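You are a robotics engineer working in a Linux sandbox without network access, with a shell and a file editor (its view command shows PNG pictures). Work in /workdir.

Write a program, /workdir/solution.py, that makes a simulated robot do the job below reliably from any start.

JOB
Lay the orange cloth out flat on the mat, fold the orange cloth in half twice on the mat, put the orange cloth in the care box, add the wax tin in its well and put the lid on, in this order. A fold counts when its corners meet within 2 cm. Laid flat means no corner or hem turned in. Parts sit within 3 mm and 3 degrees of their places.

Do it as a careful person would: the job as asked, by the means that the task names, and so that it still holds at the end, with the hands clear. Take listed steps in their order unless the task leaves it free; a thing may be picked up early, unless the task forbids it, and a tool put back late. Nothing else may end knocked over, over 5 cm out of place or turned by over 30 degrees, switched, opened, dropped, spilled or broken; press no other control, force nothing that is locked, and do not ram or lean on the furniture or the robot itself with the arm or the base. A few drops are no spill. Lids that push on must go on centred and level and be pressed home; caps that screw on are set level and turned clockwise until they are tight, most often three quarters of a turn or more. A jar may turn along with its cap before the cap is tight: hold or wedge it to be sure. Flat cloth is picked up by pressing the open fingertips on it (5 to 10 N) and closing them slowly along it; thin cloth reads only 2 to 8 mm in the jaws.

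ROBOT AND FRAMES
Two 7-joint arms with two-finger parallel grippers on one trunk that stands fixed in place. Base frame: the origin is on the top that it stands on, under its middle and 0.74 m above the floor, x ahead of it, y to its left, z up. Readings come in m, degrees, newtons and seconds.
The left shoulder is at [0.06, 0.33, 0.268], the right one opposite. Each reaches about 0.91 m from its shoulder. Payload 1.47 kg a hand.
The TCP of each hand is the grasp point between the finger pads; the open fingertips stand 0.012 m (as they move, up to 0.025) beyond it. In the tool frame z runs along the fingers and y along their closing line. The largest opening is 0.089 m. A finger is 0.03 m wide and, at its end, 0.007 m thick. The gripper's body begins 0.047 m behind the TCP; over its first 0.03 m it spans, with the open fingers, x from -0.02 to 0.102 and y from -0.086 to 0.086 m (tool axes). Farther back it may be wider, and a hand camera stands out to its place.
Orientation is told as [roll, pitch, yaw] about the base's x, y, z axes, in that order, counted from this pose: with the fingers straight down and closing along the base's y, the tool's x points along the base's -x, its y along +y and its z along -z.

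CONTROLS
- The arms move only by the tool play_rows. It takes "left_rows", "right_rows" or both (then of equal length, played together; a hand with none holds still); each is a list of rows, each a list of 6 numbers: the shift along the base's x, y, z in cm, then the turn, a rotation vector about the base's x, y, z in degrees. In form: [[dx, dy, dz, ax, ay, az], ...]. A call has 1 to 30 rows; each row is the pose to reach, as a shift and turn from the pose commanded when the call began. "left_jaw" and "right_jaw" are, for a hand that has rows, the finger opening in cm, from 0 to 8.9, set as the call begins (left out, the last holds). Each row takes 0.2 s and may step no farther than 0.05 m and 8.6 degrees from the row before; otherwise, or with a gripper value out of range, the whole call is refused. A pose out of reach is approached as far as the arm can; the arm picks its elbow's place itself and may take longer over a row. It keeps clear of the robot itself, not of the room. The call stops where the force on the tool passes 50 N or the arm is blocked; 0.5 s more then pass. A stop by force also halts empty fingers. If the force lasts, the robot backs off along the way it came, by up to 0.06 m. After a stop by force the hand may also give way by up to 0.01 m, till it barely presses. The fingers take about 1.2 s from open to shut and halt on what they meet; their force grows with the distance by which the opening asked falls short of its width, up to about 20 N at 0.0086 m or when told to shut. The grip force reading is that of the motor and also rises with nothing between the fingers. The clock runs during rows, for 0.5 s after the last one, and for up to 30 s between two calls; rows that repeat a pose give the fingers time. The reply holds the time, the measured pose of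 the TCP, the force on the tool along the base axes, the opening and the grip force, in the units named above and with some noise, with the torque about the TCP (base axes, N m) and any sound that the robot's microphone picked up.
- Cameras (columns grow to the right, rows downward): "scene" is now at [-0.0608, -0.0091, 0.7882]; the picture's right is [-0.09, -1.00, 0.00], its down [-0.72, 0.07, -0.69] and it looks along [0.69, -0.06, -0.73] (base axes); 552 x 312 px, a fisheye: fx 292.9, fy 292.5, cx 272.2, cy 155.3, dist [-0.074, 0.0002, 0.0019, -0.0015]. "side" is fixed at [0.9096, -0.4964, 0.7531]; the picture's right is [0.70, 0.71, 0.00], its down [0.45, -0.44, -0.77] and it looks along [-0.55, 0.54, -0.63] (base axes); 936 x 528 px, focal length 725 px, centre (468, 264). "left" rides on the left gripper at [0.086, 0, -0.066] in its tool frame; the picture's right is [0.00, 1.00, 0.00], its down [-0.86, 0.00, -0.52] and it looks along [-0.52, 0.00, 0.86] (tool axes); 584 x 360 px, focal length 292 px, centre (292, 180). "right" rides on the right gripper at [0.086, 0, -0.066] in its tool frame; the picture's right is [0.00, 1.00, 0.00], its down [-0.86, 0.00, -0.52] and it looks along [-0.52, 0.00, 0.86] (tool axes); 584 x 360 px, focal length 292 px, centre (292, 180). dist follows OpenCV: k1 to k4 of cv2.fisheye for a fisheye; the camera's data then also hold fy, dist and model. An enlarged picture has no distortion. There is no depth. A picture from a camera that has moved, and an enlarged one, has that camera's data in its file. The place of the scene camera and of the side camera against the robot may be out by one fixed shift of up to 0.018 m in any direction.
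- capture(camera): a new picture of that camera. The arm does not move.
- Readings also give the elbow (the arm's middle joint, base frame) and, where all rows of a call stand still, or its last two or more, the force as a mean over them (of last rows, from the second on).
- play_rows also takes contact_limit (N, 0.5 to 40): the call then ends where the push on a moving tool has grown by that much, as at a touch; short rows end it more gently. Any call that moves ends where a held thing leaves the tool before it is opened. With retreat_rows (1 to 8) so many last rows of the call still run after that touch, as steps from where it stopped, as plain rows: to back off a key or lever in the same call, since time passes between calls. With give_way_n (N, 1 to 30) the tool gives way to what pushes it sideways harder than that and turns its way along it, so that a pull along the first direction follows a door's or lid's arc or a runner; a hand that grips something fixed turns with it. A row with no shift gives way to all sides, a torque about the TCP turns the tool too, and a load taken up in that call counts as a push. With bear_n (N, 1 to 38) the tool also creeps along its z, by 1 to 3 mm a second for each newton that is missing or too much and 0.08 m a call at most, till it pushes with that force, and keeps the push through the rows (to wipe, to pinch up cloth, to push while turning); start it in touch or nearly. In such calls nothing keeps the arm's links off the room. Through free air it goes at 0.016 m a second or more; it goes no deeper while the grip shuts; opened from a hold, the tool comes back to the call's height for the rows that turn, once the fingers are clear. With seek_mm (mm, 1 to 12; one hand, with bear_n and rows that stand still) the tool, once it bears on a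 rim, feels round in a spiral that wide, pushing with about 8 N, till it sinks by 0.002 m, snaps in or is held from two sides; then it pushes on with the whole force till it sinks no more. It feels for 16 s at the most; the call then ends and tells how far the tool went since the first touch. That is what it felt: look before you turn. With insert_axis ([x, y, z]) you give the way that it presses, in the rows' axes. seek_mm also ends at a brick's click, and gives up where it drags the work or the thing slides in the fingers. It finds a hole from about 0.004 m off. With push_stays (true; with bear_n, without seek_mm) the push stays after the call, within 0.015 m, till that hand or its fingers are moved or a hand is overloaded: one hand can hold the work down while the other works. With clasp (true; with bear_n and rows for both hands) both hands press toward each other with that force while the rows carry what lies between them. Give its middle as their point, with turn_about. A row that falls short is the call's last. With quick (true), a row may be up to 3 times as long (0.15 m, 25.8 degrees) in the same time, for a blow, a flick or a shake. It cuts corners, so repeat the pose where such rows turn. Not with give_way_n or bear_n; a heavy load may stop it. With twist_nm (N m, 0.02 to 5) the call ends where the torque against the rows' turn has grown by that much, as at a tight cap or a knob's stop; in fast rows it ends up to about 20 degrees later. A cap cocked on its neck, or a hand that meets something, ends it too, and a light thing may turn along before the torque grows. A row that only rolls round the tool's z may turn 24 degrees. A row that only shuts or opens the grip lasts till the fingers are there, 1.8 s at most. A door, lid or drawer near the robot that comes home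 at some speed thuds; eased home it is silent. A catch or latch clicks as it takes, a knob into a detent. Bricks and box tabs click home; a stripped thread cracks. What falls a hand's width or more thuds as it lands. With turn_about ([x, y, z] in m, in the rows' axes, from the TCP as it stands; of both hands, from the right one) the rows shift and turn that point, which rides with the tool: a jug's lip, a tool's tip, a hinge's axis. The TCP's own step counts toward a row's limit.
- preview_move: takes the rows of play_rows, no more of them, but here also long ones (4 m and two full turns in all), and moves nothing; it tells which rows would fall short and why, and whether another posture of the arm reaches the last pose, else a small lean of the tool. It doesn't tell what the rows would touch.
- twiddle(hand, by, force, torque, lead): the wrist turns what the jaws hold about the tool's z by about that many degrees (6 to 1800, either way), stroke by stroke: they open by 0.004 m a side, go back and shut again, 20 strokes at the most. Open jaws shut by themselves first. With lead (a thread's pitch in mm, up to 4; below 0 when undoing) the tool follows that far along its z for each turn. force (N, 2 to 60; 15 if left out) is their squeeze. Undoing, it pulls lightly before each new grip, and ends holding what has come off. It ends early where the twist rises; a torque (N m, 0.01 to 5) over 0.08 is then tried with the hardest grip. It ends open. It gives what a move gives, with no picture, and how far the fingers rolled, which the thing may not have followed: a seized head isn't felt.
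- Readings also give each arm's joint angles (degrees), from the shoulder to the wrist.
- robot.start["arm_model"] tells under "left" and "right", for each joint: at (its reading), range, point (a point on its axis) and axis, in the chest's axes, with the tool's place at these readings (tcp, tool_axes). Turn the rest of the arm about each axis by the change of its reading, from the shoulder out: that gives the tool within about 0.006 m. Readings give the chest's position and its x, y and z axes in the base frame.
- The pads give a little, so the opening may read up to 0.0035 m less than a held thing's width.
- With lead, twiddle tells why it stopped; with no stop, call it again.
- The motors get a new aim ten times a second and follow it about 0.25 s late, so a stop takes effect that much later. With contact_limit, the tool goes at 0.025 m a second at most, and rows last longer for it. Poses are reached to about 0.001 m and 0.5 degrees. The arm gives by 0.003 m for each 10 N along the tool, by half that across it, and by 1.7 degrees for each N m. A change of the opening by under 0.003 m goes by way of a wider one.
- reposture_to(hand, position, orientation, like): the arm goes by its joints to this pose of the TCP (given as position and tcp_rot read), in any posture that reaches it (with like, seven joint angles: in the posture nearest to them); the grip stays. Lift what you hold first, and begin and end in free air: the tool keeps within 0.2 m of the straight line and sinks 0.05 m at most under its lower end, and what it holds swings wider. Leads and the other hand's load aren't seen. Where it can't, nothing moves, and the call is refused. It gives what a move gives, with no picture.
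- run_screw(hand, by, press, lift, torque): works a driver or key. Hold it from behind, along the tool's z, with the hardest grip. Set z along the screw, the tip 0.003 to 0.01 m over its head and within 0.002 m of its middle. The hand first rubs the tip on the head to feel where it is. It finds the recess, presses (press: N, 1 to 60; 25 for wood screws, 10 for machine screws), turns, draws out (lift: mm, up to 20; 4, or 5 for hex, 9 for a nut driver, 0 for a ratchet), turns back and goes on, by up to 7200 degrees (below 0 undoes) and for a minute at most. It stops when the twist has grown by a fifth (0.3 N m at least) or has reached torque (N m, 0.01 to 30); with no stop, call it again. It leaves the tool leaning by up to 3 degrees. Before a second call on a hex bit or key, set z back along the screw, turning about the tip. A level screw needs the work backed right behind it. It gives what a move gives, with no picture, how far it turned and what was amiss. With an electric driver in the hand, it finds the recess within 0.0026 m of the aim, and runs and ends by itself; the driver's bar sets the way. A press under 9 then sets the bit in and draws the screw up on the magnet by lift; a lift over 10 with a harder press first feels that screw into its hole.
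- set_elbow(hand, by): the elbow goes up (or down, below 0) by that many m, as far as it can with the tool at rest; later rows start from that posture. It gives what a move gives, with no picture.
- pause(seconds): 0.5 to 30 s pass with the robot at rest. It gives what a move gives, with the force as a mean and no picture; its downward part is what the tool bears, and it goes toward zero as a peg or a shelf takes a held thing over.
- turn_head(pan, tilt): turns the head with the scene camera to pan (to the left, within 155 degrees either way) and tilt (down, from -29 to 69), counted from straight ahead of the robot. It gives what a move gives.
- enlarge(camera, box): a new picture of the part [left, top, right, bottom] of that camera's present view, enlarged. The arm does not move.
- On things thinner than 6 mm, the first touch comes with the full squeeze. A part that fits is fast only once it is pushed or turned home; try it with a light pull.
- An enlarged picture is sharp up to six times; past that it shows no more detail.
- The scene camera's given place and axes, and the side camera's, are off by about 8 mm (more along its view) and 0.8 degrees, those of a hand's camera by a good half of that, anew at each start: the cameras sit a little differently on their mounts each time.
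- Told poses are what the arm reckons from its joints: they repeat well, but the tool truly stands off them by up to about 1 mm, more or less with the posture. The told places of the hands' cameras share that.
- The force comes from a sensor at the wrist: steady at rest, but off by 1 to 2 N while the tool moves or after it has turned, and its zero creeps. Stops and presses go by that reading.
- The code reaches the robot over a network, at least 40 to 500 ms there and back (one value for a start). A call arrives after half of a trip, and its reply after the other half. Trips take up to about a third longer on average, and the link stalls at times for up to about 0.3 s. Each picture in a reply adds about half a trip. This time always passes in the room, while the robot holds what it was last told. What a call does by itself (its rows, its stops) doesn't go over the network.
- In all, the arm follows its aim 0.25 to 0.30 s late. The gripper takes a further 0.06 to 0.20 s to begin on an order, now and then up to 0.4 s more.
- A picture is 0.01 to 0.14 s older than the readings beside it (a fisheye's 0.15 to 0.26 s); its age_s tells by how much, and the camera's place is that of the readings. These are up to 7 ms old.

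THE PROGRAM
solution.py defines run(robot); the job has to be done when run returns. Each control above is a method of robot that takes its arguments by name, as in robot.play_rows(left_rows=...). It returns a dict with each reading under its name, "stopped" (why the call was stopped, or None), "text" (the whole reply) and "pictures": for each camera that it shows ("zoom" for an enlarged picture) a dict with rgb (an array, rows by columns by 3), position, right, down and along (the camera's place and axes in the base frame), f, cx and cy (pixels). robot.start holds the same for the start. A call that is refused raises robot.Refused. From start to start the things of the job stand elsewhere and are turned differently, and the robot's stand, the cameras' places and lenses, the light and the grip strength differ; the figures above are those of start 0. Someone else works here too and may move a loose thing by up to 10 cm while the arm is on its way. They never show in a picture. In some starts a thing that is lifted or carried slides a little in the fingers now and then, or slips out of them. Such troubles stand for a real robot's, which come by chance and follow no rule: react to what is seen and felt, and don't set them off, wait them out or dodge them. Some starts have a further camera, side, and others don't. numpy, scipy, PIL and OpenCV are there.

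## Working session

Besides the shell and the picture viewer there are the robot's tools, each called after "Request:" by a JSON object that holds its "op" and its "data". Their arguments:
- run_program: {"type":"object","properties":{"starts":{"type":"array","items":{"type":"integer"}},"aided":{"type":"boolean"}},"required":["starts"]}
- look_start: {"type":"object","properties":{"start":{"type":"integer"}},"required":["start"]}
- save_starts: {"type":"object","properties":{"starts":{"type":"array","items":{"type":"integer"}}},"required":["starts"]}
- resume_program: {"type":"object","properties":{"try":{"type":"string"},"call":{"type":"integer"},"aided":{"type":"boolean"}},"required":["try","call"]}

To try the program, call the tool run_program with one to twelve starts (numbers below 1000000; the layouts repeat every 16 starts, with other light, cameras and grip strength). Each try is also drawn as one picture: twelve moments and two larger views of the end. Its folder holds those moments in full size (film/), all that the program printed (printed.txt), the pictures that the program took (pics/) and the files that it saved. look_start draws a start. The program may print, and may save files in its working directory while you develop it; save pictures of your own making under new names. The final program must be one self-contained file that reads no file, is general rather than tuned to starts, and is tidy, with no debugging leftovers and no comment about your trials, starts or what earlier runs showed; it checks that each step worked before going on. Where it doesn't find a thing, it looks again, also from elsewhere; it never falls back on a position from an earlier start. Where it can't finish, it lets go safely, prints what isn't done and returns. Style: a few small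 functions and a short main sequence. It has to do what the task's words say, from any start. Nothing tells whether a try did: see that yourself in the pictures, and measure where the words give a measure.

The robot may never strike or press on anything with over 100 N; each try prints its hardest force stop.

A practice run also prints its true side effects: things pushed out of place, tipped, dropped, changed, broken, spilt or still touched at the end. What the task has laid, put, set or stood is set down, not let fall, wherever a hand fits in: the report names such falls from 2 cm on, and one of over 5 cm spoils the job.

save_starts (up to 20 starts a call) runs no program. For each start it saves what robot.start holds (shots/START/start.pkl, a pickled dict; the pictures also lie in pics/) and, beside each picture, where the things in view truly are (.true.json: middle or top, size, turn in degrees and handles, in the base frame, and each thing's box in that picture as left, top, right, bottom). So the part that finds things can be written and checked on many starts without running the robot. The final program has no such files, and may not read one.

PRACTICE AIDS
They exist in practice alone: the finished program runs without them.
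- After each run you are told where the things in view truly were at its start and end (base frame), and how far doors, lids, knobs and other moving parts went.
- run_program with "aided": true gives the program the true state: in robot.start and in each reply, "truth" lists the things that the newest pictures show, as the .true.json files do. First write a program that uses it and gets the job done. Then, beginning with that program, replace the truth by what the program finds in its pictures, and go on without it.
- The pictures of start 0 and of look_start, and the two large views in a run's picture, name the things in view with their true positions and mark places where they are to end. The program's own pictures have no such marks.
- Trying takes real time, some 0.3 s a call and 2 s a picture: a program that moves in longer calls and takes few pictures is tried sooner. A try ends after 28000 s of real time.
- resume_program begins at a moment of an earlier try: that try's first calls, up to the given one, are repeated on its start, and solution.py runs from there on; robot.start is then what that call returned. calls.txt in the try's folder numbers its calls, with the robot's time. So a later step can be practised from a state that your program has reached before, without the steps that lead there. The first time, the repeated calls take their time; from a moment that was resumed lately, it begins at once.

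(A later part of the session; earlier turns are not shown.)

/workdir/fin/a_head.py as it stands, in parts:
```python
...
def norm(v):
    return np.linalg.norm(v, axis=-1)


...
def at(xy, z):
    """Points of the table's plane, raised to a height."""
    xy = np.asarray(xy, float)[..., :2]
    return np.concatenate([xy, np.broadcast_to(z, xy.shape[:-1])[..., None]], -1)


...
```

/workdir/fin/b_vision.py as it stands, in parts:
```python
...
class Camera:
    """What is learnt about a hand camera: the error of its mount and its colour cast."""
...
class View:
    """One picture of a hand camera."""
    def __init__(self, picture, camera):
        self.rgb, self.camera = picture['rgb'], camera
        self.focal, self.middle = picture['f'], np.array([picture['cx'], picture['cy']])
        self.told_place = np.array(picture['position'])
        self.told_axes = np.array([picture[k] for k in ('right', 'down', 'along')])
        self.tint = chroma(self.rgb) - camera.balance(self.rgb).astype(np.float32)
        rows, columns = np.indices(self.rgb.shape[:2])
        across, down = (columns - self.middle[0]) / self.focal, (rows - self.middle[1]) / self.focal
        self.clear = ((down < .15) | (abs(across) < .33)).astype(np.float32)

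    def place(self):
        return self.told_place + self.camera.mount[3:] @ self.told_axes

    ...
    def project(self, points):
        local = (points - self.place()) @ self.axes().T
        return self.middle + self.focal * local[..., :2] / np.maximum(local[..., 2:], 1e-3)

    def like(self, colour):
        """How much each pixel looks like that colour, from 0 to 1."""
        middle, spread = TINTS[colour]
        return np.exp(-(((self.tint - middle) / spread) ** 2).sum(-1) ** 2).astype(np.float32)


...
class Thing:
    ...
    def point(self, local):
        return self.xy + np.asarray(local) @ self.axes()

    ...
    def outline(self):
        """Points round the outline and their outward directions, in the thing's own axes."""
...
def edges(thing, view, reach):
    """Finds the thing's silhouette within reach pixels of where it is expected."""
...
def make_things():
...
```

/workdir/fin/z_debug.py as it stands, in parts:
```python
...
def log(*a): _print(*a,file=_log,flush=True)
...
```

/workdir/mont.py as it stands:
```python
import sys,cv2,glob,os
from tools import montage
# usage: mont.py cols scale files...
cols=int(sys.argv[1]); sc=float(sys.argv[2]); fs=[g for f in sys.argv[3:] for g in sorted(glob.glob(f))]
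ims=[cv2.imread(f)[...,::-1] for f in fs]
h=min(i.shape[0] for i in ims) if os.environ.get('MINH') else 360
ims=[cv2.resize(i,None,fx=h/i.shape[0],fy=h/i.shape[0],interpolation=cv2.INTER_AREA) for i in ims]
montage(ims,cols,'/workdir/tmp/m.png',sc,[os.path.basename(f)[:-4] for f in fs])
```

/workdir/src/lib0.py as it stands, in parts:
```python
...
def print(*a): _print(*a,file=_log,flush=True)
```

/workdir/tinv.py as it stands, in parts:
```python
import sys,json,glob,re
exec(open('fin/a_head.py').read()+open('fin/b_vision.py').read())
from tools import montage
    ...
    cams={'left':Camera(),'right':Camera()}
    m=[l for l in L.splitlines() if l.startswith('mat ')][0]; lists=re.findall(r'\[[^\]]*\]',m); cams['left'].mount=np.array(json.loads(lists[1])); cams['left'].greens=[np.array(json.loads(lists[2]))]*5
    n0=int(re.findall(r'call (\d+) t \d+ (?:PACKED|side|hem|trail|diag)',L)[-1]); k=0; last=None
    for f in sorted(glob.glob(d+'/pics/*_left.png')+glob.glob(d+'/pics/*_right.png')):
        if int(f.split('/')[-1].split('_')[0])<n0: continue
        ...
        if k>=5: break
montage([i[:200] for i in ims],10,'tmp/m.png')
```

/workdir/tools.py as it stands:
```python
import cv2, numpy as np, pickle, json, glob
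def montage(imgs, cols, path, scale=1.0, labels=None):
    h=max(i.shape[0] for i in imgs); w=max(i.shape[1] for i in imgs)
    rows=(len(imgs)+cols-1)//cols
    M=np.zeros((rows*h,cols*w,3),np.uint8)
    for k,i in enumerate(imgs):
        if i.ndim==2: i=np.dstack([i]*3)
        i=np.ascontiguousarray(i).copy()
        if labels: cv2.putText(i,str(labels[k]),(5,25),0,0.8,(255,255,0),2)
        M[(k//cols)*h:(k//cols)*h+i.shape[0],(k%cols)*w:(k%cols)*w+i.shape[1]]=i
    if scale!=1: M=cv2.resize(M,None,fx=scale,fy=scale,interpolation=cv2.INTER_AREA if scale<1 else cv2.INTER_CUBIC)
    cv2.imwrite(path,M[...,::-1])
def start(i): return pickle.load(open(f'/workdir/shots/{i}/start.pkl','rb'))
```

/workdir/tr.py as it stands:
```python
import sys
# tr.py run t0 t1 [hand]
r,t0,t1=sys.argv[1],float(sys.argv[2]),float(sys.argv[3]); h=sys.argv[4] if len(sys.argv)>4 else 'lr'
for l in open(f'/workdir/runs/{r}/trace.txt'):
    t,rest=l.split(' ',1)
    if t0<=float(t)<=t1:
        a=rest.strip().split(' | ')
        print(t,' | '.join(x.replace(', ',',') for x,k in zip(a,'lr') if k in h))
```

```bash
cd /workdir && f(){ awk '/DONE stow|FAILED stow/{p=1} p' runs/057_start$1/log.txt | grep -v -E "^  File|^    [a-z~^]|Traceback|^$|care box" | sed -E 's/np.float64//g; s/array//g; s/; the commanded pose.*//' | cut -c1-${3:-190} | head -$2; }; echo == 11; f 11 46; echo == 16; f 16 26; echo == 28; f 28 22
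```

```text
== 11
DONE stow_cloth 586.3
   sight wax tin []
   sight wax tin []
   sight wax tin []
   sight wax tin []
TROUBLE put_tin 658.0 the right hand did not get to its place 
   sight wax tin []
   sight wax tin [('1.00', ([ 0.1121, -0.1768, 22.3449]))]
   found wax tin [  0.0001  -0.0008 147.3449]
   tin plan left ((-54.12804284989377), ([-0.4243, -0.3068,  0.    ])) False
TROUBLE put_tin 690.7 the left hand did not get to its place 
   sight wax tin []
   sight wax tin []
   sight wax tin []
   sight wax tin []
TROUBLE put_tin 774.3 the right hand did not get to its place 
   sight wax tin []
   sight wax tin [('1.00', ([  0.1124,  -0.1768, -23.5563]))]
   found wax tin [  0.0004  -0.0008 101.4437]
   tin plan left ((-54.09307769646953), ([-0.4948, -0.3583,  0.    ])) False
TROUBLE put_tin 811.2 the left hand did not get to its place 
   sight wax tin []
   sight wax tin []
   sight wax tin []
   sight wax tin []
TROUBLE put_tin 895.9 the right hand did not get to its place 
   sight wax tin []
   sight wax tin [('0.98', ([ 0.1125, -0.1768, 47.1307]))]
   found wax tin [  0.0005  -0.0008 172.1307]
   tin plan left ((-54.084670688635775), ([-0.4947, -0.3583,  0.    ])) False
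   sight wax tin [('1.00', ([ 0.1118, -0.1763, -0.6672]))]
   last look [-0.0007  0.0005] [ -0.0002  -0.0003 124.3328]
   took [ 0.1119 -0.1762  0.0154] F[0.1, 0.2, 0.0] o=0.0443 t 942.8 # 841
      true {'centre': [0.112, -0.177, 0.016], 'size': [0.046, 0.046, 0.032], 'yaw': -125.0, 'tilt': 0, 'foot_top_z': [0.0, 0.032]} 
   carried [0.2281 0.0513 0.03  ] F[-0.2, 0.0, -0.3] o=0.0439 t 946.3 # 843
      true {'centre': [0.229, 0.051, 0.03], 'size': [0.046, 0.046, 0.032], 'yaw': -102.0, 'tilt': 2, 'foot_top_z': [0.013, 0.047]} 
   STOP #846 950.3 stopped in row 3 (left hand): the force on the tool changed by as much as was asked
   sight wax tin [('1.00', ([ 0.2511,  0.0922, 25.2055]))]
   found wax tin [ -0.0009   0.0002 120.2055]
   tin plan left ((-51.222791421026905), ([ 0.1361,  0.1093, -0.    ])) True
   sight wax tin [('0.85', ([ 0.2509,  0.0938, 35.5308]))]
   last look [-0.0002  0.0017] [ -0.0011   0.0018 130.5308]
   took [0.2507 0.094  0.0251] F[-0.1, -0.1, 0.1] o=0.0439 t 967.6 # 859
      true {'centre': [0.252, 0.093, 0.019], 'size': [0.046, 0.046, 0.032], 'yaw': -95.0, 'tilt': 0, 'foot_top_z': [0.003, 0.035]} 
   carried [0.2332 0.5626 0.0975] F[0.1, -0.2, -0.6] o=0.0439 t 972.5 # 861
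      true {'centre': [0.236, 0.566, 0.089], 'size': [0.046, 0.046, 0.032], 'yaw': -43.0, 'tilt': 20, 'foot_top_z': [0.063, 0.115]} 
== 16
DONE stow_cloth 649.0
   sight wax tin [('0.95', ([  0.0539,  -0.0812, -66.4585]))]
   found wax tin [ -0.0021  -0.0042 -91.4585]
   tin plan right ((91.39329147224304), ([-0.0872, -0.0021,  0.    ])) False
   sight wax tin [('0.72', ([  0.054 ,  -0.0811, -21.6788]))]
   last look [0.0001 0.0001] [ -0.002   -0.0041 -46.6788]
   took [ 0.054  -0.0816  0.0163] F[-0.2, 0.1, -0.4] o=0.0452 t 691.3 # 322
      true {'centre': [0.054, -0.077, 0.016], 'size': [0.046, 0.046, 0.032], 'yaw': 25.0, 'tilt': 0, 'foot_top_z': [0.0, 0.032]} 
   carried [0.3645 0.0193 0.0311] F[0.2, 0.2, -0.9] o=0.0452 t 694.7 # 324
      true {'centre': [0.368, 0.023, 0.031], 'size': [0.046, 0.046, 0.032], 'yaw': -18.0, 'tilt': 0, 'foot_top_z': [0.015, 0.047]} 
   STOP #327 696.9 stopped in row 3 (right hand): the force on the tool changed by as much as was asked
   sight wax tin [('1.00', ([  0.3694,   0.0229, -26.6339]))]
   found wax tin [ 0.0014 -0.0001 -8.6339]
   tin plan left ((-44.787663182117505), ([ 0., -0.,  0.])) True
   sight wax tin [('0.83', ([  0.3685,   0.0234, -52.6989]))]
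   last look [-0.0009  0.0006] [  0.0005   0.0004 -34.6989]
   took [0.3683 0.0241 0.0251] F[-0.1, 0.2, 0.1] o=0.0455 t 717.3 # 340
      true {'centre': [0.369, 0.023, 0.019], 'size': [0.046, 0.046, 0.032], 'yaw': -18.0, 'tilt': 0, 'foot_top_z': [0.003, 0.035]} 
   carried [0.6304 0.3695 0.0973] F[-0.2, 0.1, -0.8] o=0.0455 t 723.5 # 342
      true {'centre': [0.633, 0.37, 0.092], 'size': [0.046, 0.046, 0.032], 'yaw': -20.0, 'tilt': 20, 'foot_top_z': [0.066, 0.117]} 
   STOP #345 726.7 stopped in row 5 (left hand): the force on the tool changed by as much as was asked
   tin down 0.0052 [0.6302 0.3708 0.0406] F[0.2, 0.1, 0.5] o=0.0455 t 726.7 # 345
      true {'centre': [0.632, 0.371, 0.035], 'size': [0.046, 0.046, 0.032], 'yaw': -20.0, 'tilt': 20, 'foot_top_z': [0.01, 0.061]} in box [-0.0129 -0.0023] yaw -65.0
      true {'centre': [0.633, 0.376, 0.026], 'size': [0.046, 0.046, 0.032], 'yaw': -19.0, 'tilt': 14, 'foot_top_z': [0.003, 0.049]} in box [-0.0086  0.0006] yaw -64.0
   STOP #354 737.1 stopped in row 5 (left hand): the force on the tool changed by as much as was asked
   rub 0 0.0043 [-0.4  0.   4.4]
== 28
DONE stow_cloth 814.2
   sight wax tin [('0.97', ([  0.1199,  -0.1318, -38.1855]))]
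   found wax tin [   0.0009    0.0022 -102.1855]
   tin plan right ((73.17853104363338), ([-0.1671,  0.0505,  0.    ])) False
   sight wax tin [('0.82', ([ 0.1217, -0.1335, 69.4297]))]
   last look [ 0.0018 -0.0016] [0.0027 0.0005 5.4297]
   took [ 0.1215 -0.133   0.0161] F[0.0, -0.1, 0.2] o=0.0448 t 837.7 # 343
      true {'centre': [0.121, -0.135, 0.016], 'size': [0.046, 0.046, 0.032], 'yaw': 64.0, 'tilt': 0, 'foot_top_z': [0.0, 0.032]} 
   carried [0.2617 0.0774 0.0308] F[-0.2, -0.4, -0.5] o=0.0448 t 841.5 # 345
      true {'centre': [0.261, 0.076, 0.031], 'size': [0.046, 0.046, 0.032], 'yaw': 55.0, 'tilt': 0, 'foot_top_z': [0.015, 0.047]} 
   STOP #348 844.5 stopped in row 3 (right hand): the force on the tool changed by as much as was asked
   sight wax tin [('1.00', ([ 0.2591,  0.0776, 22.284 ]))]
   found wax tin [ -0.0009   0.0006 -32.716 ]
   tin plan left ((-51.72332628527821), ([ 0.2055,  0.1622, -0.    ])) True
   sight wax tin [('0.28', ([0.2674, 0.0679, 0.0566]))]
TROUBLE put_tin 861.2 the wax tin has been moved
   sight wax tin [('1.00', ([ 0.2589,  0.078 , 45.5968]))]
   found wax tin [-0.0011  0.001  -9.4032]
   tin plan left ((-51.713388745446764), ([ 0.2055,  0.1622, -0.    ])) True
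   sight wax tin [('0.28', ([ 0.2678,  0.0682, 19.5973]))]
TROUBLE put_tin 877.1 the wax tin has been moved
   sight wax tin [('1.00', ([ 0.2589,  0.0777, 48.3431]))]
```

```bash
cd /workdir && f(){ awk '/DONE stow|FAILED stow/{p=1} p' runs/057_start$1/log.txt | grep -v -E "^  File|^    [a-z~^]|Traceback|^$" | sed -E 's/np.float64//g; s/array//g; s/; the commanded pose.*//; s/.size.: \[[^]]*\], //' | cut -c1-${3:-190}; }; f 16 | sed -n '27,50p'; echo; grep -h "tin down" -A2 runs/05[37]_*/log.txt | grep -o -E "tin down [0-9.-]*|'tilt': [0-9]*|in box.*\]" | paste - - - - -; echo == 11 lid; f 11 | awk '/DONE put_tin/{p=1} p' | head -9; echo == 17 lid;  f 17 | awk '/DONE put_tin/{p=1} p' | grep -v "care box"; grep "^mat" runs/057_start11/log.txt | cut -c300-
```

```text
   tin down 0.0052 [0.6302 0.3708 0.0406] F[0.2, 0.1, 0.5] o=0.0455 t 726.7 # 345
      true {'centre': [0.632, 0.371, 0.035], 'yaw': -20.0, 'tilt': 20, 'foot_top_z': [0.01, 0.061]} in box [-0.0129 -0.0023] yaw -65.0
      true {'centre': [0.633, 0.376, 0.026], 'yaw': -19.0, 'tilt': 14, 'foot_top_z': [0.003, 0.049]} in box [-0.0086  0.0006] yaw -64.0
   STOP #354 737.1 stopped in row 5 (left hand): the force on the tool changed by as much as was asked
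   rub 0 0.0043 [-0.4  0.   4.4]
   rub 0.002 0.0039 [0.8 0.1 5. ]
   rub 0.0035 0.0042 [1.3 0.3 5.2]
   rub 0.006 0.0042 [1.5 0.5 4.2]
      true {'centre': [0.632, 0.376, 0.026], 'yaw': -18.0, 'tilt': 14, 'foot_top_z': [0.003, 0.049]} in box [-0.0093  0.0013] yaw -63.0
TROUBLE put_tin 753.0 the wax tin does not sit in its well
   sight care box [('0.39', ([ 0.7095,  0.2083, 44.9998])), ('0.72', ([ 0.6566,  0.2612, 44.9994])), ('0.10', ([ 0.7249,  0.2496, 63.6945]))]
   found care box [-0.0034 -0.0048 -0.0006]
   sight wax tin [('0.82', ([ 0.636 ,  0.3796, -0.0251])), ('0.05', ([ 0.6571,  0.1964, -0.0739])), ('0.33', ([ 0.7054,  0.2822, -0.0224]))]
   found wax tin [ 0.004   0.0036 17.9749]
   STOP #373 769.7 stopped in row 5 (left hand): the force on the tool changed by as much as was asked
   rub 0 0.0035 [-0.7 -0.3  5.8]
   rub 0.002 0.0035 [1.5 1.1 4.8]
   rub 0.0035 0.0035 [ 0.  -0.2  5. ]
   rub 0.006 0.0034 [ 1.8 -0.5  3.4]
      true {'centre': [0.63, 0.374, 0.026], 'yaw': -17.0, 'tilt': 16, 'foot_top_z': [0.002, 0.05]} in box [-0.0121  0.0013] yaw -62.0
TROUBLE put_tin 785.6 the wax tin does not sit in its well
   sight care box [('0.39', ([ 0.7201,  0.219 , 45.1177])), ('0.74', ([ 0.6564,  0.2604, 45.0175])), ('0.26', ([ 0.7172,  0.2242, 50.3235]))]
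   found care box [-0.0036 -0.0056  0.0175]
   sight wax tin [('0.78', ([ 0.6343,  0.3779, -0.008 ])), ('0.25', ([ 0.6417,  0.213 , -0.0216])), ('0.32', ([0.7051, 0.2815, 0.0088]))]

tin down 0.0023	'tilt': 20	in box [-0.0073 -0.0013]	'tilt': 0	in box [ 0.0007 -0.0003]
tin down 0.0015	'tilt': 20	in box [-0.0063 -0.0013]	'tilt': 0	in box [-0.0023 -0.0013]
tin down 0.0009	'tilt': 20	in box [-0.0053 -0.0023]	'tilt': 0	in box [-0.0023 -0.0013]
tin down 0.0027	'tilt': 20	in box [-0.0058  0.0006]	'tilt': 0	in box [-0.0015  0.0006]
tin down 0.0016	'tilt': 20	in box [-0.0083 -0.0033]	'tilt': 0	in box [-0.0023  0.0007]
tin down 0.0020	'tilt': 20	in box [-0.0063 -0.0023]	'tilt': 0	in box [-0.0013 -0.0013]
tin down 0.0008	'tilt': 20	in box [-0.0072 -0.0023]	'tilt': 0	in box [-0.0001 -0.0008]
tin down 0.0021	'tilt': 23	in box [-0.0083 -0.0043]	'tilt': 0	in box [0.0007 0.0007]
tin down 0.0052	'tilt': 20	in box [-0.0129 -0.0023]	'tilt': 14	in box [-0.0086  0.0006]
tin down -0.0004	'tilt': 20	in box [ 0.002  -0.0015]	'tilt': 11	in box [ 0.0013 -0.0023]
tin down 0.0022	'tilt': 20	in box [-0.0065 -0.0001]	'tilt': 0	in box [-0.0015  0.0006]
tin down 0.0019	'tilt': 20	in box [-0.0063 -0.0033]	'tilt': 0	in box [ 0.0017 -0.0023]
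tin down 0.0003	'tilt': 20	in box [-0.0051  0.0013]	'tilt': 0	in box [-0.0022  0.0027]
tin down 0.0027	'tilt': 0	in box [0.0013 0.0022]	'tilt': 0	in box [0.0013 0.0022]
tin down 0.0020	'tilt': 21	in box [-0.0083 -0.0043]	'tilt': 0	in box [ 0.0007 -0.0013]
== 11 lid
DONE put_tin 987.5
   sight care box [('0.99', ([ 0.3293,  0.5043, 90.027 ])), ('0.57', ([ 0.3921,  0.5044, 90.0187])), ('0.15', ([  0.4055,   0.5289, 105.7765]))]
   found care box [ 0.0003 -0.0007  0.027 ]
   sight lid [('1.00', ([ 0.0164,  0.6059, 58.4593])), ('0.44', ([-0.0281,  0.6332, 58.4819])), ('0.50', ([ 0.059 ,  0.5798, 58.5082]))]
   found lid [  0.0004  -0.0011 180.4593]
   lid plan ((143.9898677934765), ([ 0., -0.,  0.])) ((-4.442366361160231), ([ 0., -0.,  0.])) [  0.0004  -0.0011 360.4593] [ 0.0003 -0.0007  0.027 ]
TROUBLE put_lid 1001.9 the left hand did not get to its place 
   sight care box [('0.99', ([ 0.3294,  0.5041, 90.021 ])), ('0.56', ([ 0.3923,  0.5041, 90.0079])), ('0.12', ([  0.4075,   0.5289, 105.2568]))]
   found care box [ 0.0004 -0.0009  0.021 ]
== 17 lid
DONE put_tin 575.7
   sight lid [('1.00', ([  0.4851,   0.5557, 161.8175])), ('0.47', ([  0.469 ,   0.5067, 161.8017])), ('0.47', ([  0.5009,   0.604 , 161.8187]))]
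   found lid [  0.0001  -0.0003 179.8175]
   lid plan ((-17.028236063540728), ([ 0., -0.,  0.])) ((45.91159271926946), ([ 0., -0.,  0.])) [  0.0001  -0.0003 359.8175] [ 0.0063  0.0052 -0.2427]
   took [0.4854 0.5554 0.0192] F[-0.4, 0.3, 0.0] o=0.0296 t 593.6 # 283
      true {'centre': [0.484, 0.556, 0.02], 'yaw': -18.0, 'tilt': 0, 'foot_top_z': [0.0, 0.039]} 
   carried [0.6678 0.2722 0.0897] F[0.1, 0.0, -3.1] o=0.0296 t 597.8 # 285
      true {'centre': [0.666, 0.27, 0.09], 'yaw': 45.0, 'tilt': 0, 'foot_top_z': [0.07, 0.11]} 
   STOP #288 601.1 stopped in row 5 (left hand): the force on the tool changed by as much as was asked
   lid down 0.0053 [0.6675 0.2722 0.0743] F[-0.1, 0.1, -2.6] o=0.0296 t 601.1 # 288
      true {'centre': [0.667, 0.271, 0.075], 'yaw': 45.0, 'tilt': 1, 'foot_top_z': [0.054, 0.096]} in box [ 0.0071 -0.0014] yaw 0.0
   rub 0 0.0055 [-2.3  0.6  4.3]
   rub 0.002 0.0033 [-1.   0.5  4.1]
   rub 0.0035 0.0030 [-1.  -0.1  4. ]
   rub 0.006 0.0025 [-0.2 -1.5  3.7]
   carried [0.3638 0.0195 0.0944] F[0.1, 0.0, 0.0] o=0.0032 t 626.9 # 301
      true {'centre': [0.384, 0.034, 0.023], 'yaw': -84.0, 'tilt': 0, 'foot_top_z': [0.003, 0.042]} 
TROUBLE put_lid 626.9 the lid did not stay in the hand
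   STOP #303 628.2 stopped in row 1 (left hand): the held thing left the tool
   sight lid []
   sight lid [('1.00', ([ 0.3851,  0.0332, 95.9035])), ('0.50', ([ 0.3326,  0.0276, 96.0042])), ('0.34', ([ 0.3786,  0.0961, 95.8718]))]
   found lid [  0.0011  -0.0008 179.9035]
   lid plan ((-87.3936829042801), ([ 0., -0.,  0.])) ((41.00504879022374), ([ 0., -0.,  0.])) [  0.0011  -0.0008 359.9035] [-0.0044 -0.0058  0.3022]
   took [0.3851 0.0334 0.0182] F[-0.2, 0.3, 0.6] o=0.0296 t 669.8 # 323
      true {'centre': [0.385, 0.034, 0.023], 'yaw': -84.0, 'tilt': 0, 'foot_top_z': [0.003, 0.042]} 
   STOP #325 673.1 stopped in row 11 (left hand): the held thing left the tool
   carried [0.4741 0.1068 0.0891] F[0.5, 0.5, 1.8] o=0.0000 t 673.1 # 325
      true {'centre': [0.423, 0.069, 0.023], 'yaw': -63.0, 'tilt': 0, 'foot_top_z': [0.003, 0.042]} 
TROUBLE put_lid 673.1 the lid did not stay in the hand
   sight lid [('1.00', ([  0.4249,   0.0689, 116.8783])), ('0.47', ([  0.3781,   0.0451, 116.9366])), ('0.40', ([  0.4056,   0.1073, 116.78  ]))]
   sight lid [('1.00', ([  0.4248,   0.0685, 116.8247])), ('0.47', ([  0.3784,   0.0451, 116.8398])), ('0.36', ([  0.3963,   0.1249, 116.9385]))]
   found lid [  0.0018  -0.0005 179.8247]
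   lid plan ((-80.6282975343779), ([ 0., -0.,  0.])) ((26.927662567231824), ([ 0., -0.,  0.])) [  0.0018  -0.0005 359.8247] [0.0064 0.005  0.3806]
   took [0.4249 0.0683 0.0192] F[-0.7, 0.0, 0.1] o=0.0296 t 700.2 # 339
      true {'centre': [0.424, 0.069, 0.023], 'yaw': -63.0, 'tilt': 0, 'foot_top_z': [0.003, 0.042]} 
   STOP #341 702.7 stopped in row 7 (left hand): the held thing left the tool
   carried [0.4626 0.1004 0.0892] F[0.6, 0.5, -0.3] o=0.0000 t 702.7 # 341
      true {'centre': [0.426, 0.069, 0.023], 'yaw': -63.0, 'tilt': 0, 'foot_top_z': [0.003, 0.042]} 
TROUBLE put_lid 702.7 the lid did not stay in the hand
   sight lid [('1.00', ([  0.4279,   0.0688, 116.6501])), ('0.47', ([  0.3811,   0.0453, 116.7019])), ('0.36', ([  0.3993,   0.1256, 116.7319]))]
   found lid [  0.0019  -0.0002 179.6501]
   lid plan ((-80.36816951113775), ([ 0., -0.,  0.])) ((27.291404326043068), ([ 0., -0.,  0.])) [  0.0019  -0.0002 359.6501] [-0.0047 -0.0059  0.3097]
   took [0.428  0.069  0.0185] F[-0.5, 0.3, -0.2] o=0.0296 t 728.6 # 353
      true {'centre': [0.428, 0.07, 0.023], 'yaw': -63.0, 'tilt': 0, 'foot_top_z': [0.003, 0.042]} 
   STOP #355 731.4 stopped in row 8 (left hand): the held thing left the tool
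   carried [0.4644 0.0995 0.0892] F[0.1, 0.9, 0.2] o=0.0000 t 731.4 # 355
      true {'centre': [0.427, 0.069, 0.023], 'yaw': -64.0, 'tilt': 0, 'foot_top_z': [0.003, 0.042]} 
TROUBLE put_lid 731.4 the lid did not stay in the hand
   sight lid [('1.00', ([  0.4288,   0.0681, 116.4964])), ('0.47', ([  0.382 ,   0.0448, 116.4663])), ('0.41', ([  0.4095,   0.1068, 116.6191]))]
   found lid [  0.0018  -0.0009 180.4964]
   lid plan ((-80.37662367390504), ([ 0., -0.,  0.])) ((27.482898840948394), ([ 0., -0.,  0.])) [  0.0018  -0.0009 360.4964] [0.0068 0.0051 0.356 ]
   took [0.4297 0.0669 0.0192] F[-1.4, 0.3, 0.2] o=0.0296 t 756.4 # 367
      true {'centre': [0.429, 0.069, 0.023], 'yaw': -63.0, 'tilt': 0, 'foot_top_z': [0.003, 0.042]} 
   carried [0.6681 0.2717 0.09  ] F[0.0, 0.3, -3.0] o=0.0296 t 762.4 # 369
      true {'centre': [0.666, 0.27, 0.093], 'yaw': 44.0, 'tilt': 0, 'foot_top_z': [0.073, 0.113]} 
   lid down 0.0009 [0.6673 0.2715 0.0699] F[0.6, -0.6, -2.1] o=0.0296 t 765.6 # 372
      true {'centre': [0.665, 0.27, 0.073], 'yaw': 44.0, 'tilt': 2, 'foot_top_z': [0.05, 0.097]} in box [0.0057 0.0001] yaw 0.0
   rub 0 0.0005 [0.1 0.3 4.1]
      true {'centre': [0.665, 0.27, 0.073], 'yaw': 44.0, 'tilt': 2, 'foot_top_z': [0.05, 0.095]} in box [0.0057 0.0001] yaw 0.0
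DONE put_lid 775.3
0.02825764611568] lid [0.015000000000000013, 0.6050000000000001, 57.0] tin [0.11000000000000004, -0.17499999999999993, 0.0]
```

```bash
cd /workdir && cat > boxv.py <<'E'
import sys,json,glob,re
exec(open('fin/a_head.py').read()+open('fin/b_vision.py').read())
from tools import montage
def load(f,cam):
    j=json.load(open(f[:-4]+'.json')); j['rgb']=cv2.imread(f)[...,::-1].copy(); return View(j,cam)
ims=[]
for d in sys.argv[1:]:
    d='runs/'+d; L=open(d+'/log.txt').read(); cam=Camera()
    m=[l for l in L.splitlines() if l.startswith('mat ')][0]; lists=[json.loads(x) for x in re.findall(r'\[[^\]]*\]',m)]; cam.mount=np.array(lists[1]); cam.greens=[np.array(lists[2])]*5
    k=0
    for f in sorted(glob.glob(d+'/pics/*_left.png'))[::-1]:
        j=json.load(open(f[:-4]+'.json'))
        if abs(j['position'][2]-.43)>.005 or norm(np.array(j['position'][:2])-lists[3][:2])>.15: continue
        v=load(f,cam); box=make_things()[1]; box.pose=np.array([.6605,.2655,45]); im=cv2.resize(v.rgb,None,fx=2,fy=2,interpolation=cv2.INTER_CUBIC)
        print(f,v.place())
        for q in edges(box,v,12)[2]: cv2.circle(im,tuple((2*q).astype(int).tolist()),2,(255,0,0),-1)
        for z in (0,.056):
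          for q in v.project(at(box.point(box.outline()[0][::2]),z)): cv2.circle(im,tuple((2*q).astype(int).tolist()),1,(0,255,255),-1)
        ims.append(im[:600,280:900]); ims.append(cv2.resize((v.like('wood')*255).astype(np.uint8),None,fx=2,fy=2)[:600,280:900]); break
montage(ims,4,'tmp/m.png',.8)
E
python3 boxv.py 057_start16 057_start17 057_start14 057_start24; grep -h "found care" runs/057_*/log.txt | awk '{print}' | sort | uniq | cut -c19- | tr '\n' ' ' | cut -c1-2500
```

```text
runs/057_start16/pics/559_left.png [0.65437452 0.25663159 0.42867465]
runs/057_start17/pics/408_left.png [0.6547767  0.26020237 0.44037485]
runs/057_start14/pics/261_left.png [0.65450627 0.26282746 0.43716793]
runs/057_start24/pics/305_left.png [0.65595821 0.2641097  0.42964806]
[  0.      -0.0005 180.0628] [  0.0001  -0.0007 180.0071] [  0.0002  -0.0003 180.0528] [  0.0002  -0.0004 180.0491] [  0.0002  -0.0006 180.0138] [  0.0003  -0.0005 180.0402] [  0.0004  -0.0006 180.0159] [ -0.      -0.0003 180.0189] [ -0.      -0.0004 180.0072] [ -0.      -0.0004 180.0405] [ -0.0001  -0.0004 180.0107] [ -0.0001  -0.0004 180.0468] [ -0.0001  -0.0006 180.0341] [ 0.     -0.0003  0.1694] [ 0.0001 -0.0002 -0.1116] [ 0.0001 -0.0008  0.0339] [ 0.0003 -0.0005  0.007 ] [ 0.0003 -0.0007  0.0028] [ 0.0003 -0.0007  0.027 ] [ 0.0003 -0.0007  0.0624] [ 0.0003 -0.0009  0.0594] [ 0.0003 -0.0011  0.0158] [ 0.0004 -0.0004  0.0283] [ 0.0004 -0.0004  0.0324] [ 0.0004 -0.0005  0.0222] [ 0.0004 -0.0009  0.0144] [ 0.0004 -0.0009  0.021 ] [ 0.0005 -0.0006  0.0277] [ 0.0005 -0.0006 -0.0044] [ 0.0005 -0.0007 -0.0037] [ 0.0006 -0.0001  0.1272] [ 0.0006 -0.0004  0.0862] [ 0.0006 -0.0005  0.0277] [ 0.0006 -0.0005 -0.0015] [ 0.0006 -0.0011  0.4102] [ 0.0007 -0.0002  0.1217] [ 0.0007 -0.0007  0.0185] [ 0.0008 -0.0005  0.0203] [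 0.0008 -0.0007  0.0726] [ 0.0009 -0.0015 -0.2366] [ 0.0011 -0.0012 -0.1   ] [ 0.0012 -0.0014 -0.2925] [ 0.0013 -0.0011 -0.0939] [ 0.0014 -0.0016 -0.2411] [ 0.0015 -0.001  -0.4499] [ 0.0015 -0.0011 -0.2229] [ 0.0015 -0.0012 -0.0828] [ 0.0015 -0.0015 -0.2476] [ 0.0063  0.0052 -0.2427] [ 0.0141 -0.0116  0.0052] [-0.0001 -0.0005 -0.0781] [-0.0002 -0.0006 -0.0829] [-0.0003 -0.0001 -0.0405] [-0.0003 -0.0002 -0.0091] [-0.0003 -0.0008  0.0567] [-0.0004  0.     -0.0221] [-0.0004 -0.0001  0.0063] [-0.0004 -0.0001 -0.0155] [-0.0004 -0.0002 -0.0144] [-0.0004 -0.0002 -0.0229] [-0.0004 -0.0002 -0.0443] [-0.0004 -0.0007  0.0808] [-0.0004 -0.0008 -0.3252] [-0.0005  0.0002 -0.0004] [-0.0006 -0.0002  0.0144] [-0.0006 -0.0004  0.0104] [-0.0006 -0.0009  0.0555] [-0.0007 -0.0008  0.0562] [-0.0028 -0.0046  0.2831] [-0.0028 -0.0048  0.0833] [-0.0031 -0.0053  0.0738] [-0.0033 -0.0043 -0.0116] [-0.0034 -0.0048 -0.0006] [-0.0035 -0.0048  0.1339] [-0.0036 -0.0051  0.1801] [-0.0036 -0.0056  0.0175] [-0.0038 -0.0049  0.2293] [-0.0038 -0.0052  0.2298] [-0.0043 -0.0056  0.0455] [-0.0044 -0.0056 -0.0002] [-0.0044 -0.0058  0.3022] [-0.0047 -0.0059  0.3097] [0.0064 0.005  0.3806] [0.0065 0.0054 0.096 ] [0.0068 0.0051 0.356 ] 
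```

View /workdir/tmp/m.png

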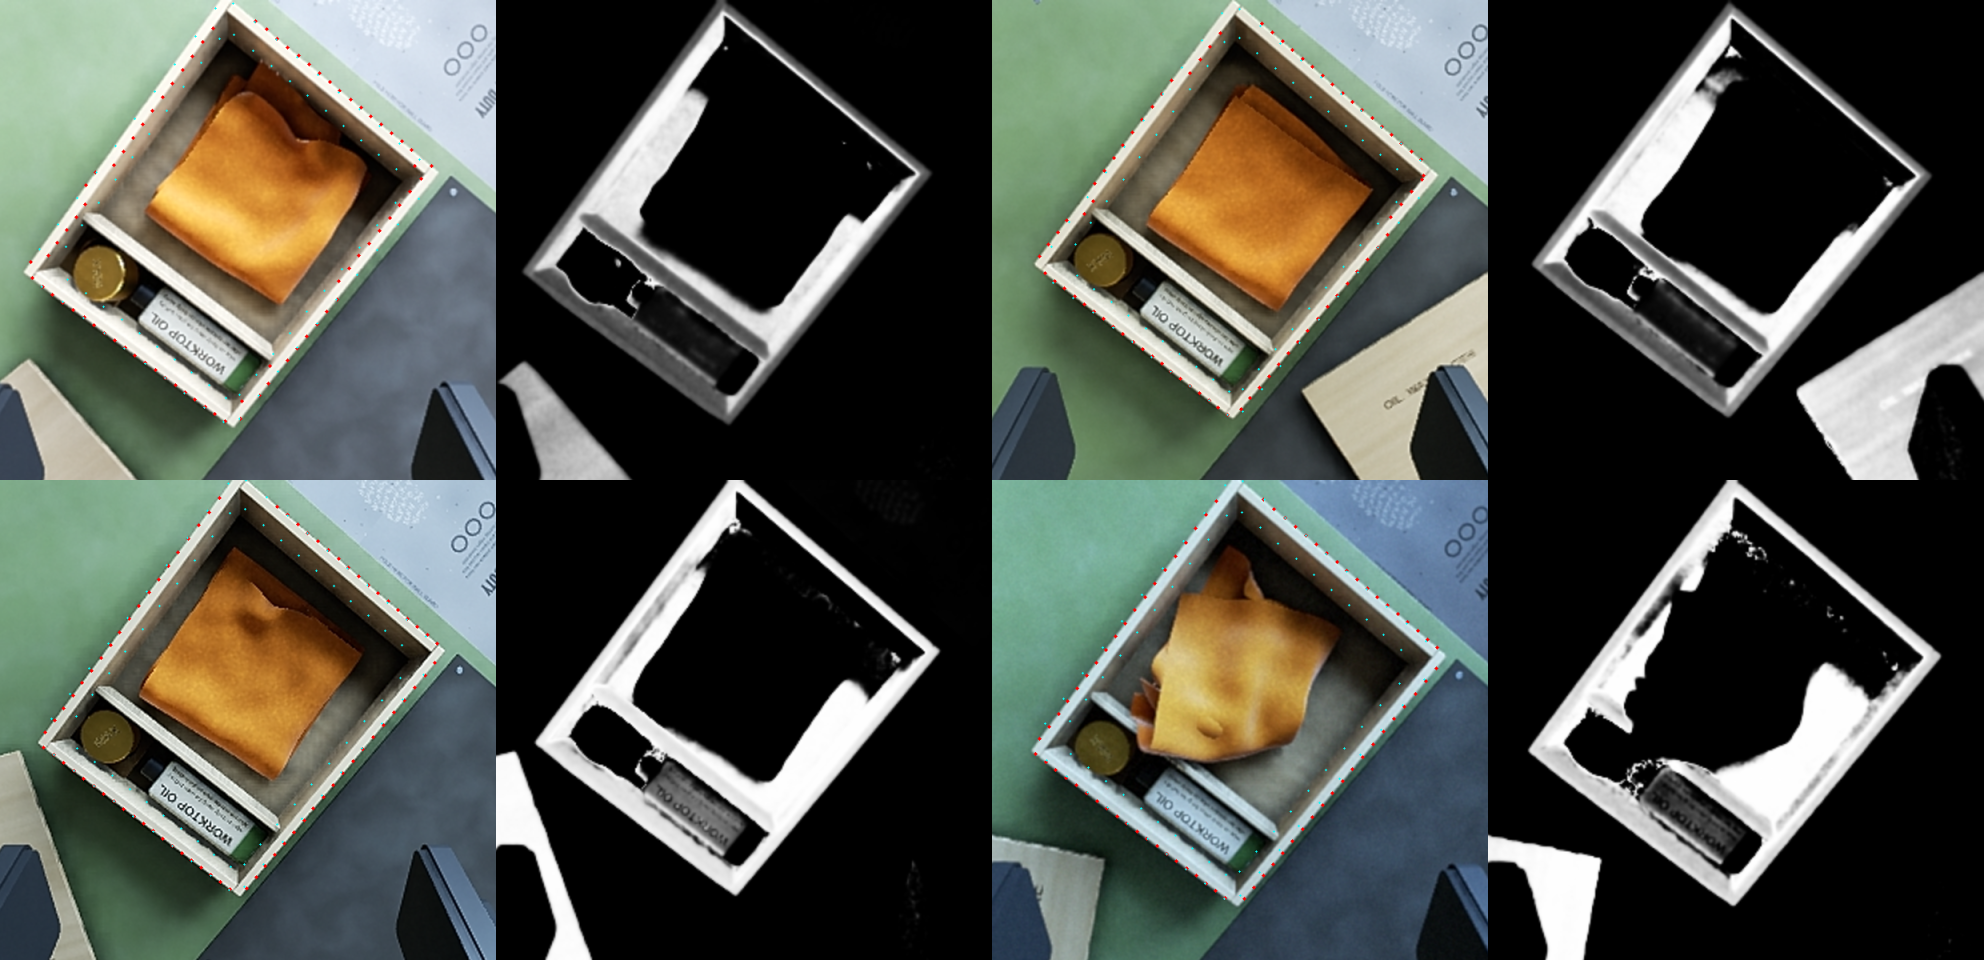

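```bash
cd /workdir && python3 tr.py 057_start11 586 604 r | cut -c1-170 | head -8; python3 tr.py 057_start11 640 660 r | cut -c1-170| tail -5;  python3 tr.py 057_start11 987 1002 l | cut -c1-170 | tail -8; a=$(ls runs/057_start11/pics/*_right.png | awk -F/ '{n=substr($NF,1,3)+0; if(n>280)print}' | head -2); b=$(ls runs/057_start28/pics/*_left.png | awk -F/ '{n=substr($NF,1,3)+0; if(n>375)print}' | head -2);  c=$(ls runs/057_start24/pics/*_right.png runs/057_start24/pics/*_left.png | sort | awk -F/ '{n=substr($NF,1,3)+0; if(n>195)print}' | head -2); python3 mont.py 3 1 $a $b $c; grep -h -A7 "lid down" runs/05[37]_*/log.txt | grep -E "rub 0 |true.*in box" | sed -E 's/.*centre.: (\[[^]]*\]).*tilt.: ([0-9]*).*/\1 t\2/; s/   rub 0 ([^ ]*).*/R\1/' | tr '\n' ' ' | cut -c1-2200
```

```text
586.3 [0.3001,-0.4496,0.3007] [-0.1,-0.2,159.9] F[-0.7,-0.7,-0.6] o0.0194 q[-8.8,-43.2,-12.5,140.1,-8.4,82.7,3.3] #277
587.3 [0.3001,-0.4496,0.3007] [-0.1,-0.2,159.9] F[-0.7,-0.7,-0.6] o0.0194 q[-8.8,-43.2,-12.5,140.1,-8.4,82.7,3.3] #280
589.8 [0.3,-0.4497,0.3007] [-0.1,-0.2,159.9] F[-0.9,-0.5,-0.5] o0.0194 q[-8.8,-43.2,-12.5,140.1,-8.5,82.7,3.3] #282
593.8 [0.1604,-0.0176,0.2048] [0.1,23.9,-108.0] F[-0.4,-0.7,-0.2] o0.0889 q[50.9,-49.1,23.7,165.8,29.3,39.4,-20.6] #283
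594.9 [0.1605,-0.0179,0.2047] [0.0,24.0,-108.1] F[-0.4,-0.6,-0.2] o0.0889 q[58.1,-47.6,16.1,166.6,20.1,37.0,-14.0] #284
599.0 [0.3003,-0.4502,0.2997] [-0.2,0.1,160.2] F[-0.6,-0.9,-0.5] o0.0889 q[-1.4,-44.9,-17.7,140.3,-12.2,83.2,7.1] #286
600.0 [0.3006,-0.4497,0.2994] [-0.1,0.0,160.4] F[-0.7,-0.6,-0.4] o0.0889 q[-10.8,-43.1,-11.1,140.5,-7.5,82.1,1.7] #287
603.2 [0.3005,-0.4497,0.2995] [-0.1,0.1,160.4] F[-0.6,-0.7,-0.6] o0.0889 q[-10.8,-43.2,-11.1,140.6,-7.5,82.1,1.7] #288
647.6 [0.2993,-0.4507,0.3005] [-0.2,0.0,159.9] F[-0.9,-0.9,-0.3] o0.0889 q[-15.7,-42.7,-7.9,140.5,-5.2,82.0,-0.7] #312
650.7 [0.2993,-0.4507,0.3005] [-0.2,0.0,159.9] F[-0.9,-0.7,-0.3] o0.0889 q[-15.7,-42.7,-7.9,140.5,-5.2,82.0,-0.7] #314
656.1 [0.2984,0.3166,0.2032] [-0.1,23.8,-110.5] F[-0.4,-0.8,0.0] o0.0889 q[45.5,31.5,29.9,91.0,-23.7,38.8,14.5] #315
658.0 [0.2197,0.2885,0.2039] [-0.1,24.1,-104.5] F[-0.6,-1.1,0.0] o0.0889 q[44.3,22.1,34.4,105.4,-21.4,33.4,14.1] #317
659.6 [0.2197,0.2884,0.2039] [-0.1,24.1,-104.5] F[-0.6,-1.2,0.0] o0.0889 q[44.3,22.1,34.4,105.4,-21.4,33.3,14.1] #318
987.5 [0.2329,0.572,0.1595] [0.0,0.2,-179.9] F[0.0,-0.1,0.0] o0.0 q[-154.3,-27.2,82.1,130.5,-147.5,-58.1,88.3]
990.2 [0.286,0.4761,0.3338] [0.1,23.9,-147.4] F[0.3,0.0,0.2] o0.0889 q[-117.8,-53.2,33.4,133.3,-132.7,-83.0,118.0]
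992.1 [0.2864,0.4764,0.3341] [0.2,23.9,-147.4] F[0.1,0.0,0.1] o0.0889 q[-45.2,-32.0,5.9,127.1,-173.0,-61.2,171.0]
996.0 [0.0226,0.5549,0.3345] [-0.1,24.1,-80.6] F[0.0,0.1,0.1] o0.0889 q[-138.1,-43.7,14.1,133.7,-158.2,-68.1,149.1]
997.0 [0.0227,0.5551,0.3345] [0.0,24.1,-80.6] F[-0.1,-0.1,0.2] o0.0889 q[-128.1,-42.0,10.7,133.0,-163.7,-66.1,157.1]
1001.9 [0.0184,0.5929,0.1868] [3.0,4.6,-46.0] F[-0.1,-0.3,0.5] o0.0889 q[-174.8,-29.8,56.1,138.4,-148.5,-57.9,175.7]
[0.661, 0.264, 0.072] t1 R0.0019 [0.66, 0.264, 0.07] t0 [0.661, 0.266, 0.07] t0 R-0.0004 [0.661, 0.266, 0.07] t0 [0.329, 0.505, 0.07] t0 R0.0001 [0.329, 0.505, 0.07] t0 [0.329, 0.456, 0.071] t1 R0.0041 [0.329, 0.457, 0.07] t0 [0.329, 0.504, 0.07] t0 R0.0024 [0.329, 0.504, 0.07] t0 [0.661, 0.265, 0.071] t1 R0.0014 [0.661, 0.265, 0.07] t0 [0.661, 0.265, 0.07] t0 R0.0002 [0.661, 0.266, 0.07] t0 [0.329, 0.506, 0.07] t0 R0.0032 [0.33, 0.505, 0.07] t0 [0.662, 0.265, 0.072] t1 R0.0050 [0.662, 0.265, 0.07] t0 [0.66, 0.267, 0.07] t0 R0.0003 [0.661, 0.267, 0.07] t0 [0.66, 0.264, 0.07] t0 R-0.0005 [0.66, 0.264, 0.07] t0 [0.33, 0.504, 0.07] t0 R-0.0000 [0.33, 0.504, 0.07] t0 [0.659, 0.264, 0.071] t1 R0.0002 [0.659, 0.264, 0.07] t0 [0.324, 0.507, 0.076] t0 R0.0218 [0.331, 0.504, 0.075] t1 R-0.0038 [0.33, 0.503, 0.076] t1 R-0.0022 [0.33, 0.503, 0.073] t1 [0.655, 0.259, 0.074] t2 R0.0033 [0.657, 0.258, 0.073] t2 [0.667, 0.271, 0.075] t1 R0.0055 [0.665, 0.27, 0.073] t2 R0.0005 [0.665, 0.27, 0.073] t2 [0.661, 0.265, 0.072] t1 R0.0013 [0.661, 0.265, 0.07] t0 [0.329, 0.505, 0.07] t0 R-0.0009 [0.329, 0.505, 0.07] t0 [0.659, 0.263, 0.07] t0 R-0.0000 [0.659, 0.263, 0.07] t0 [0.327, 0.512, 0.071] t0 R0.0027 [0.327, 0.511, 0.07] t0 [0.329, 0.455, 0.071] t1 R-0.0003 [0.329, 0.454, 0.07] t0 [0.329, 0.505, 0.076] t0 R0.0092 [0.331, 0.505, 0.07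] t0 [0.661, 0.265, 0.07] t0 R-0.0003 [0.661, 0.265, 0.07] t0 
```

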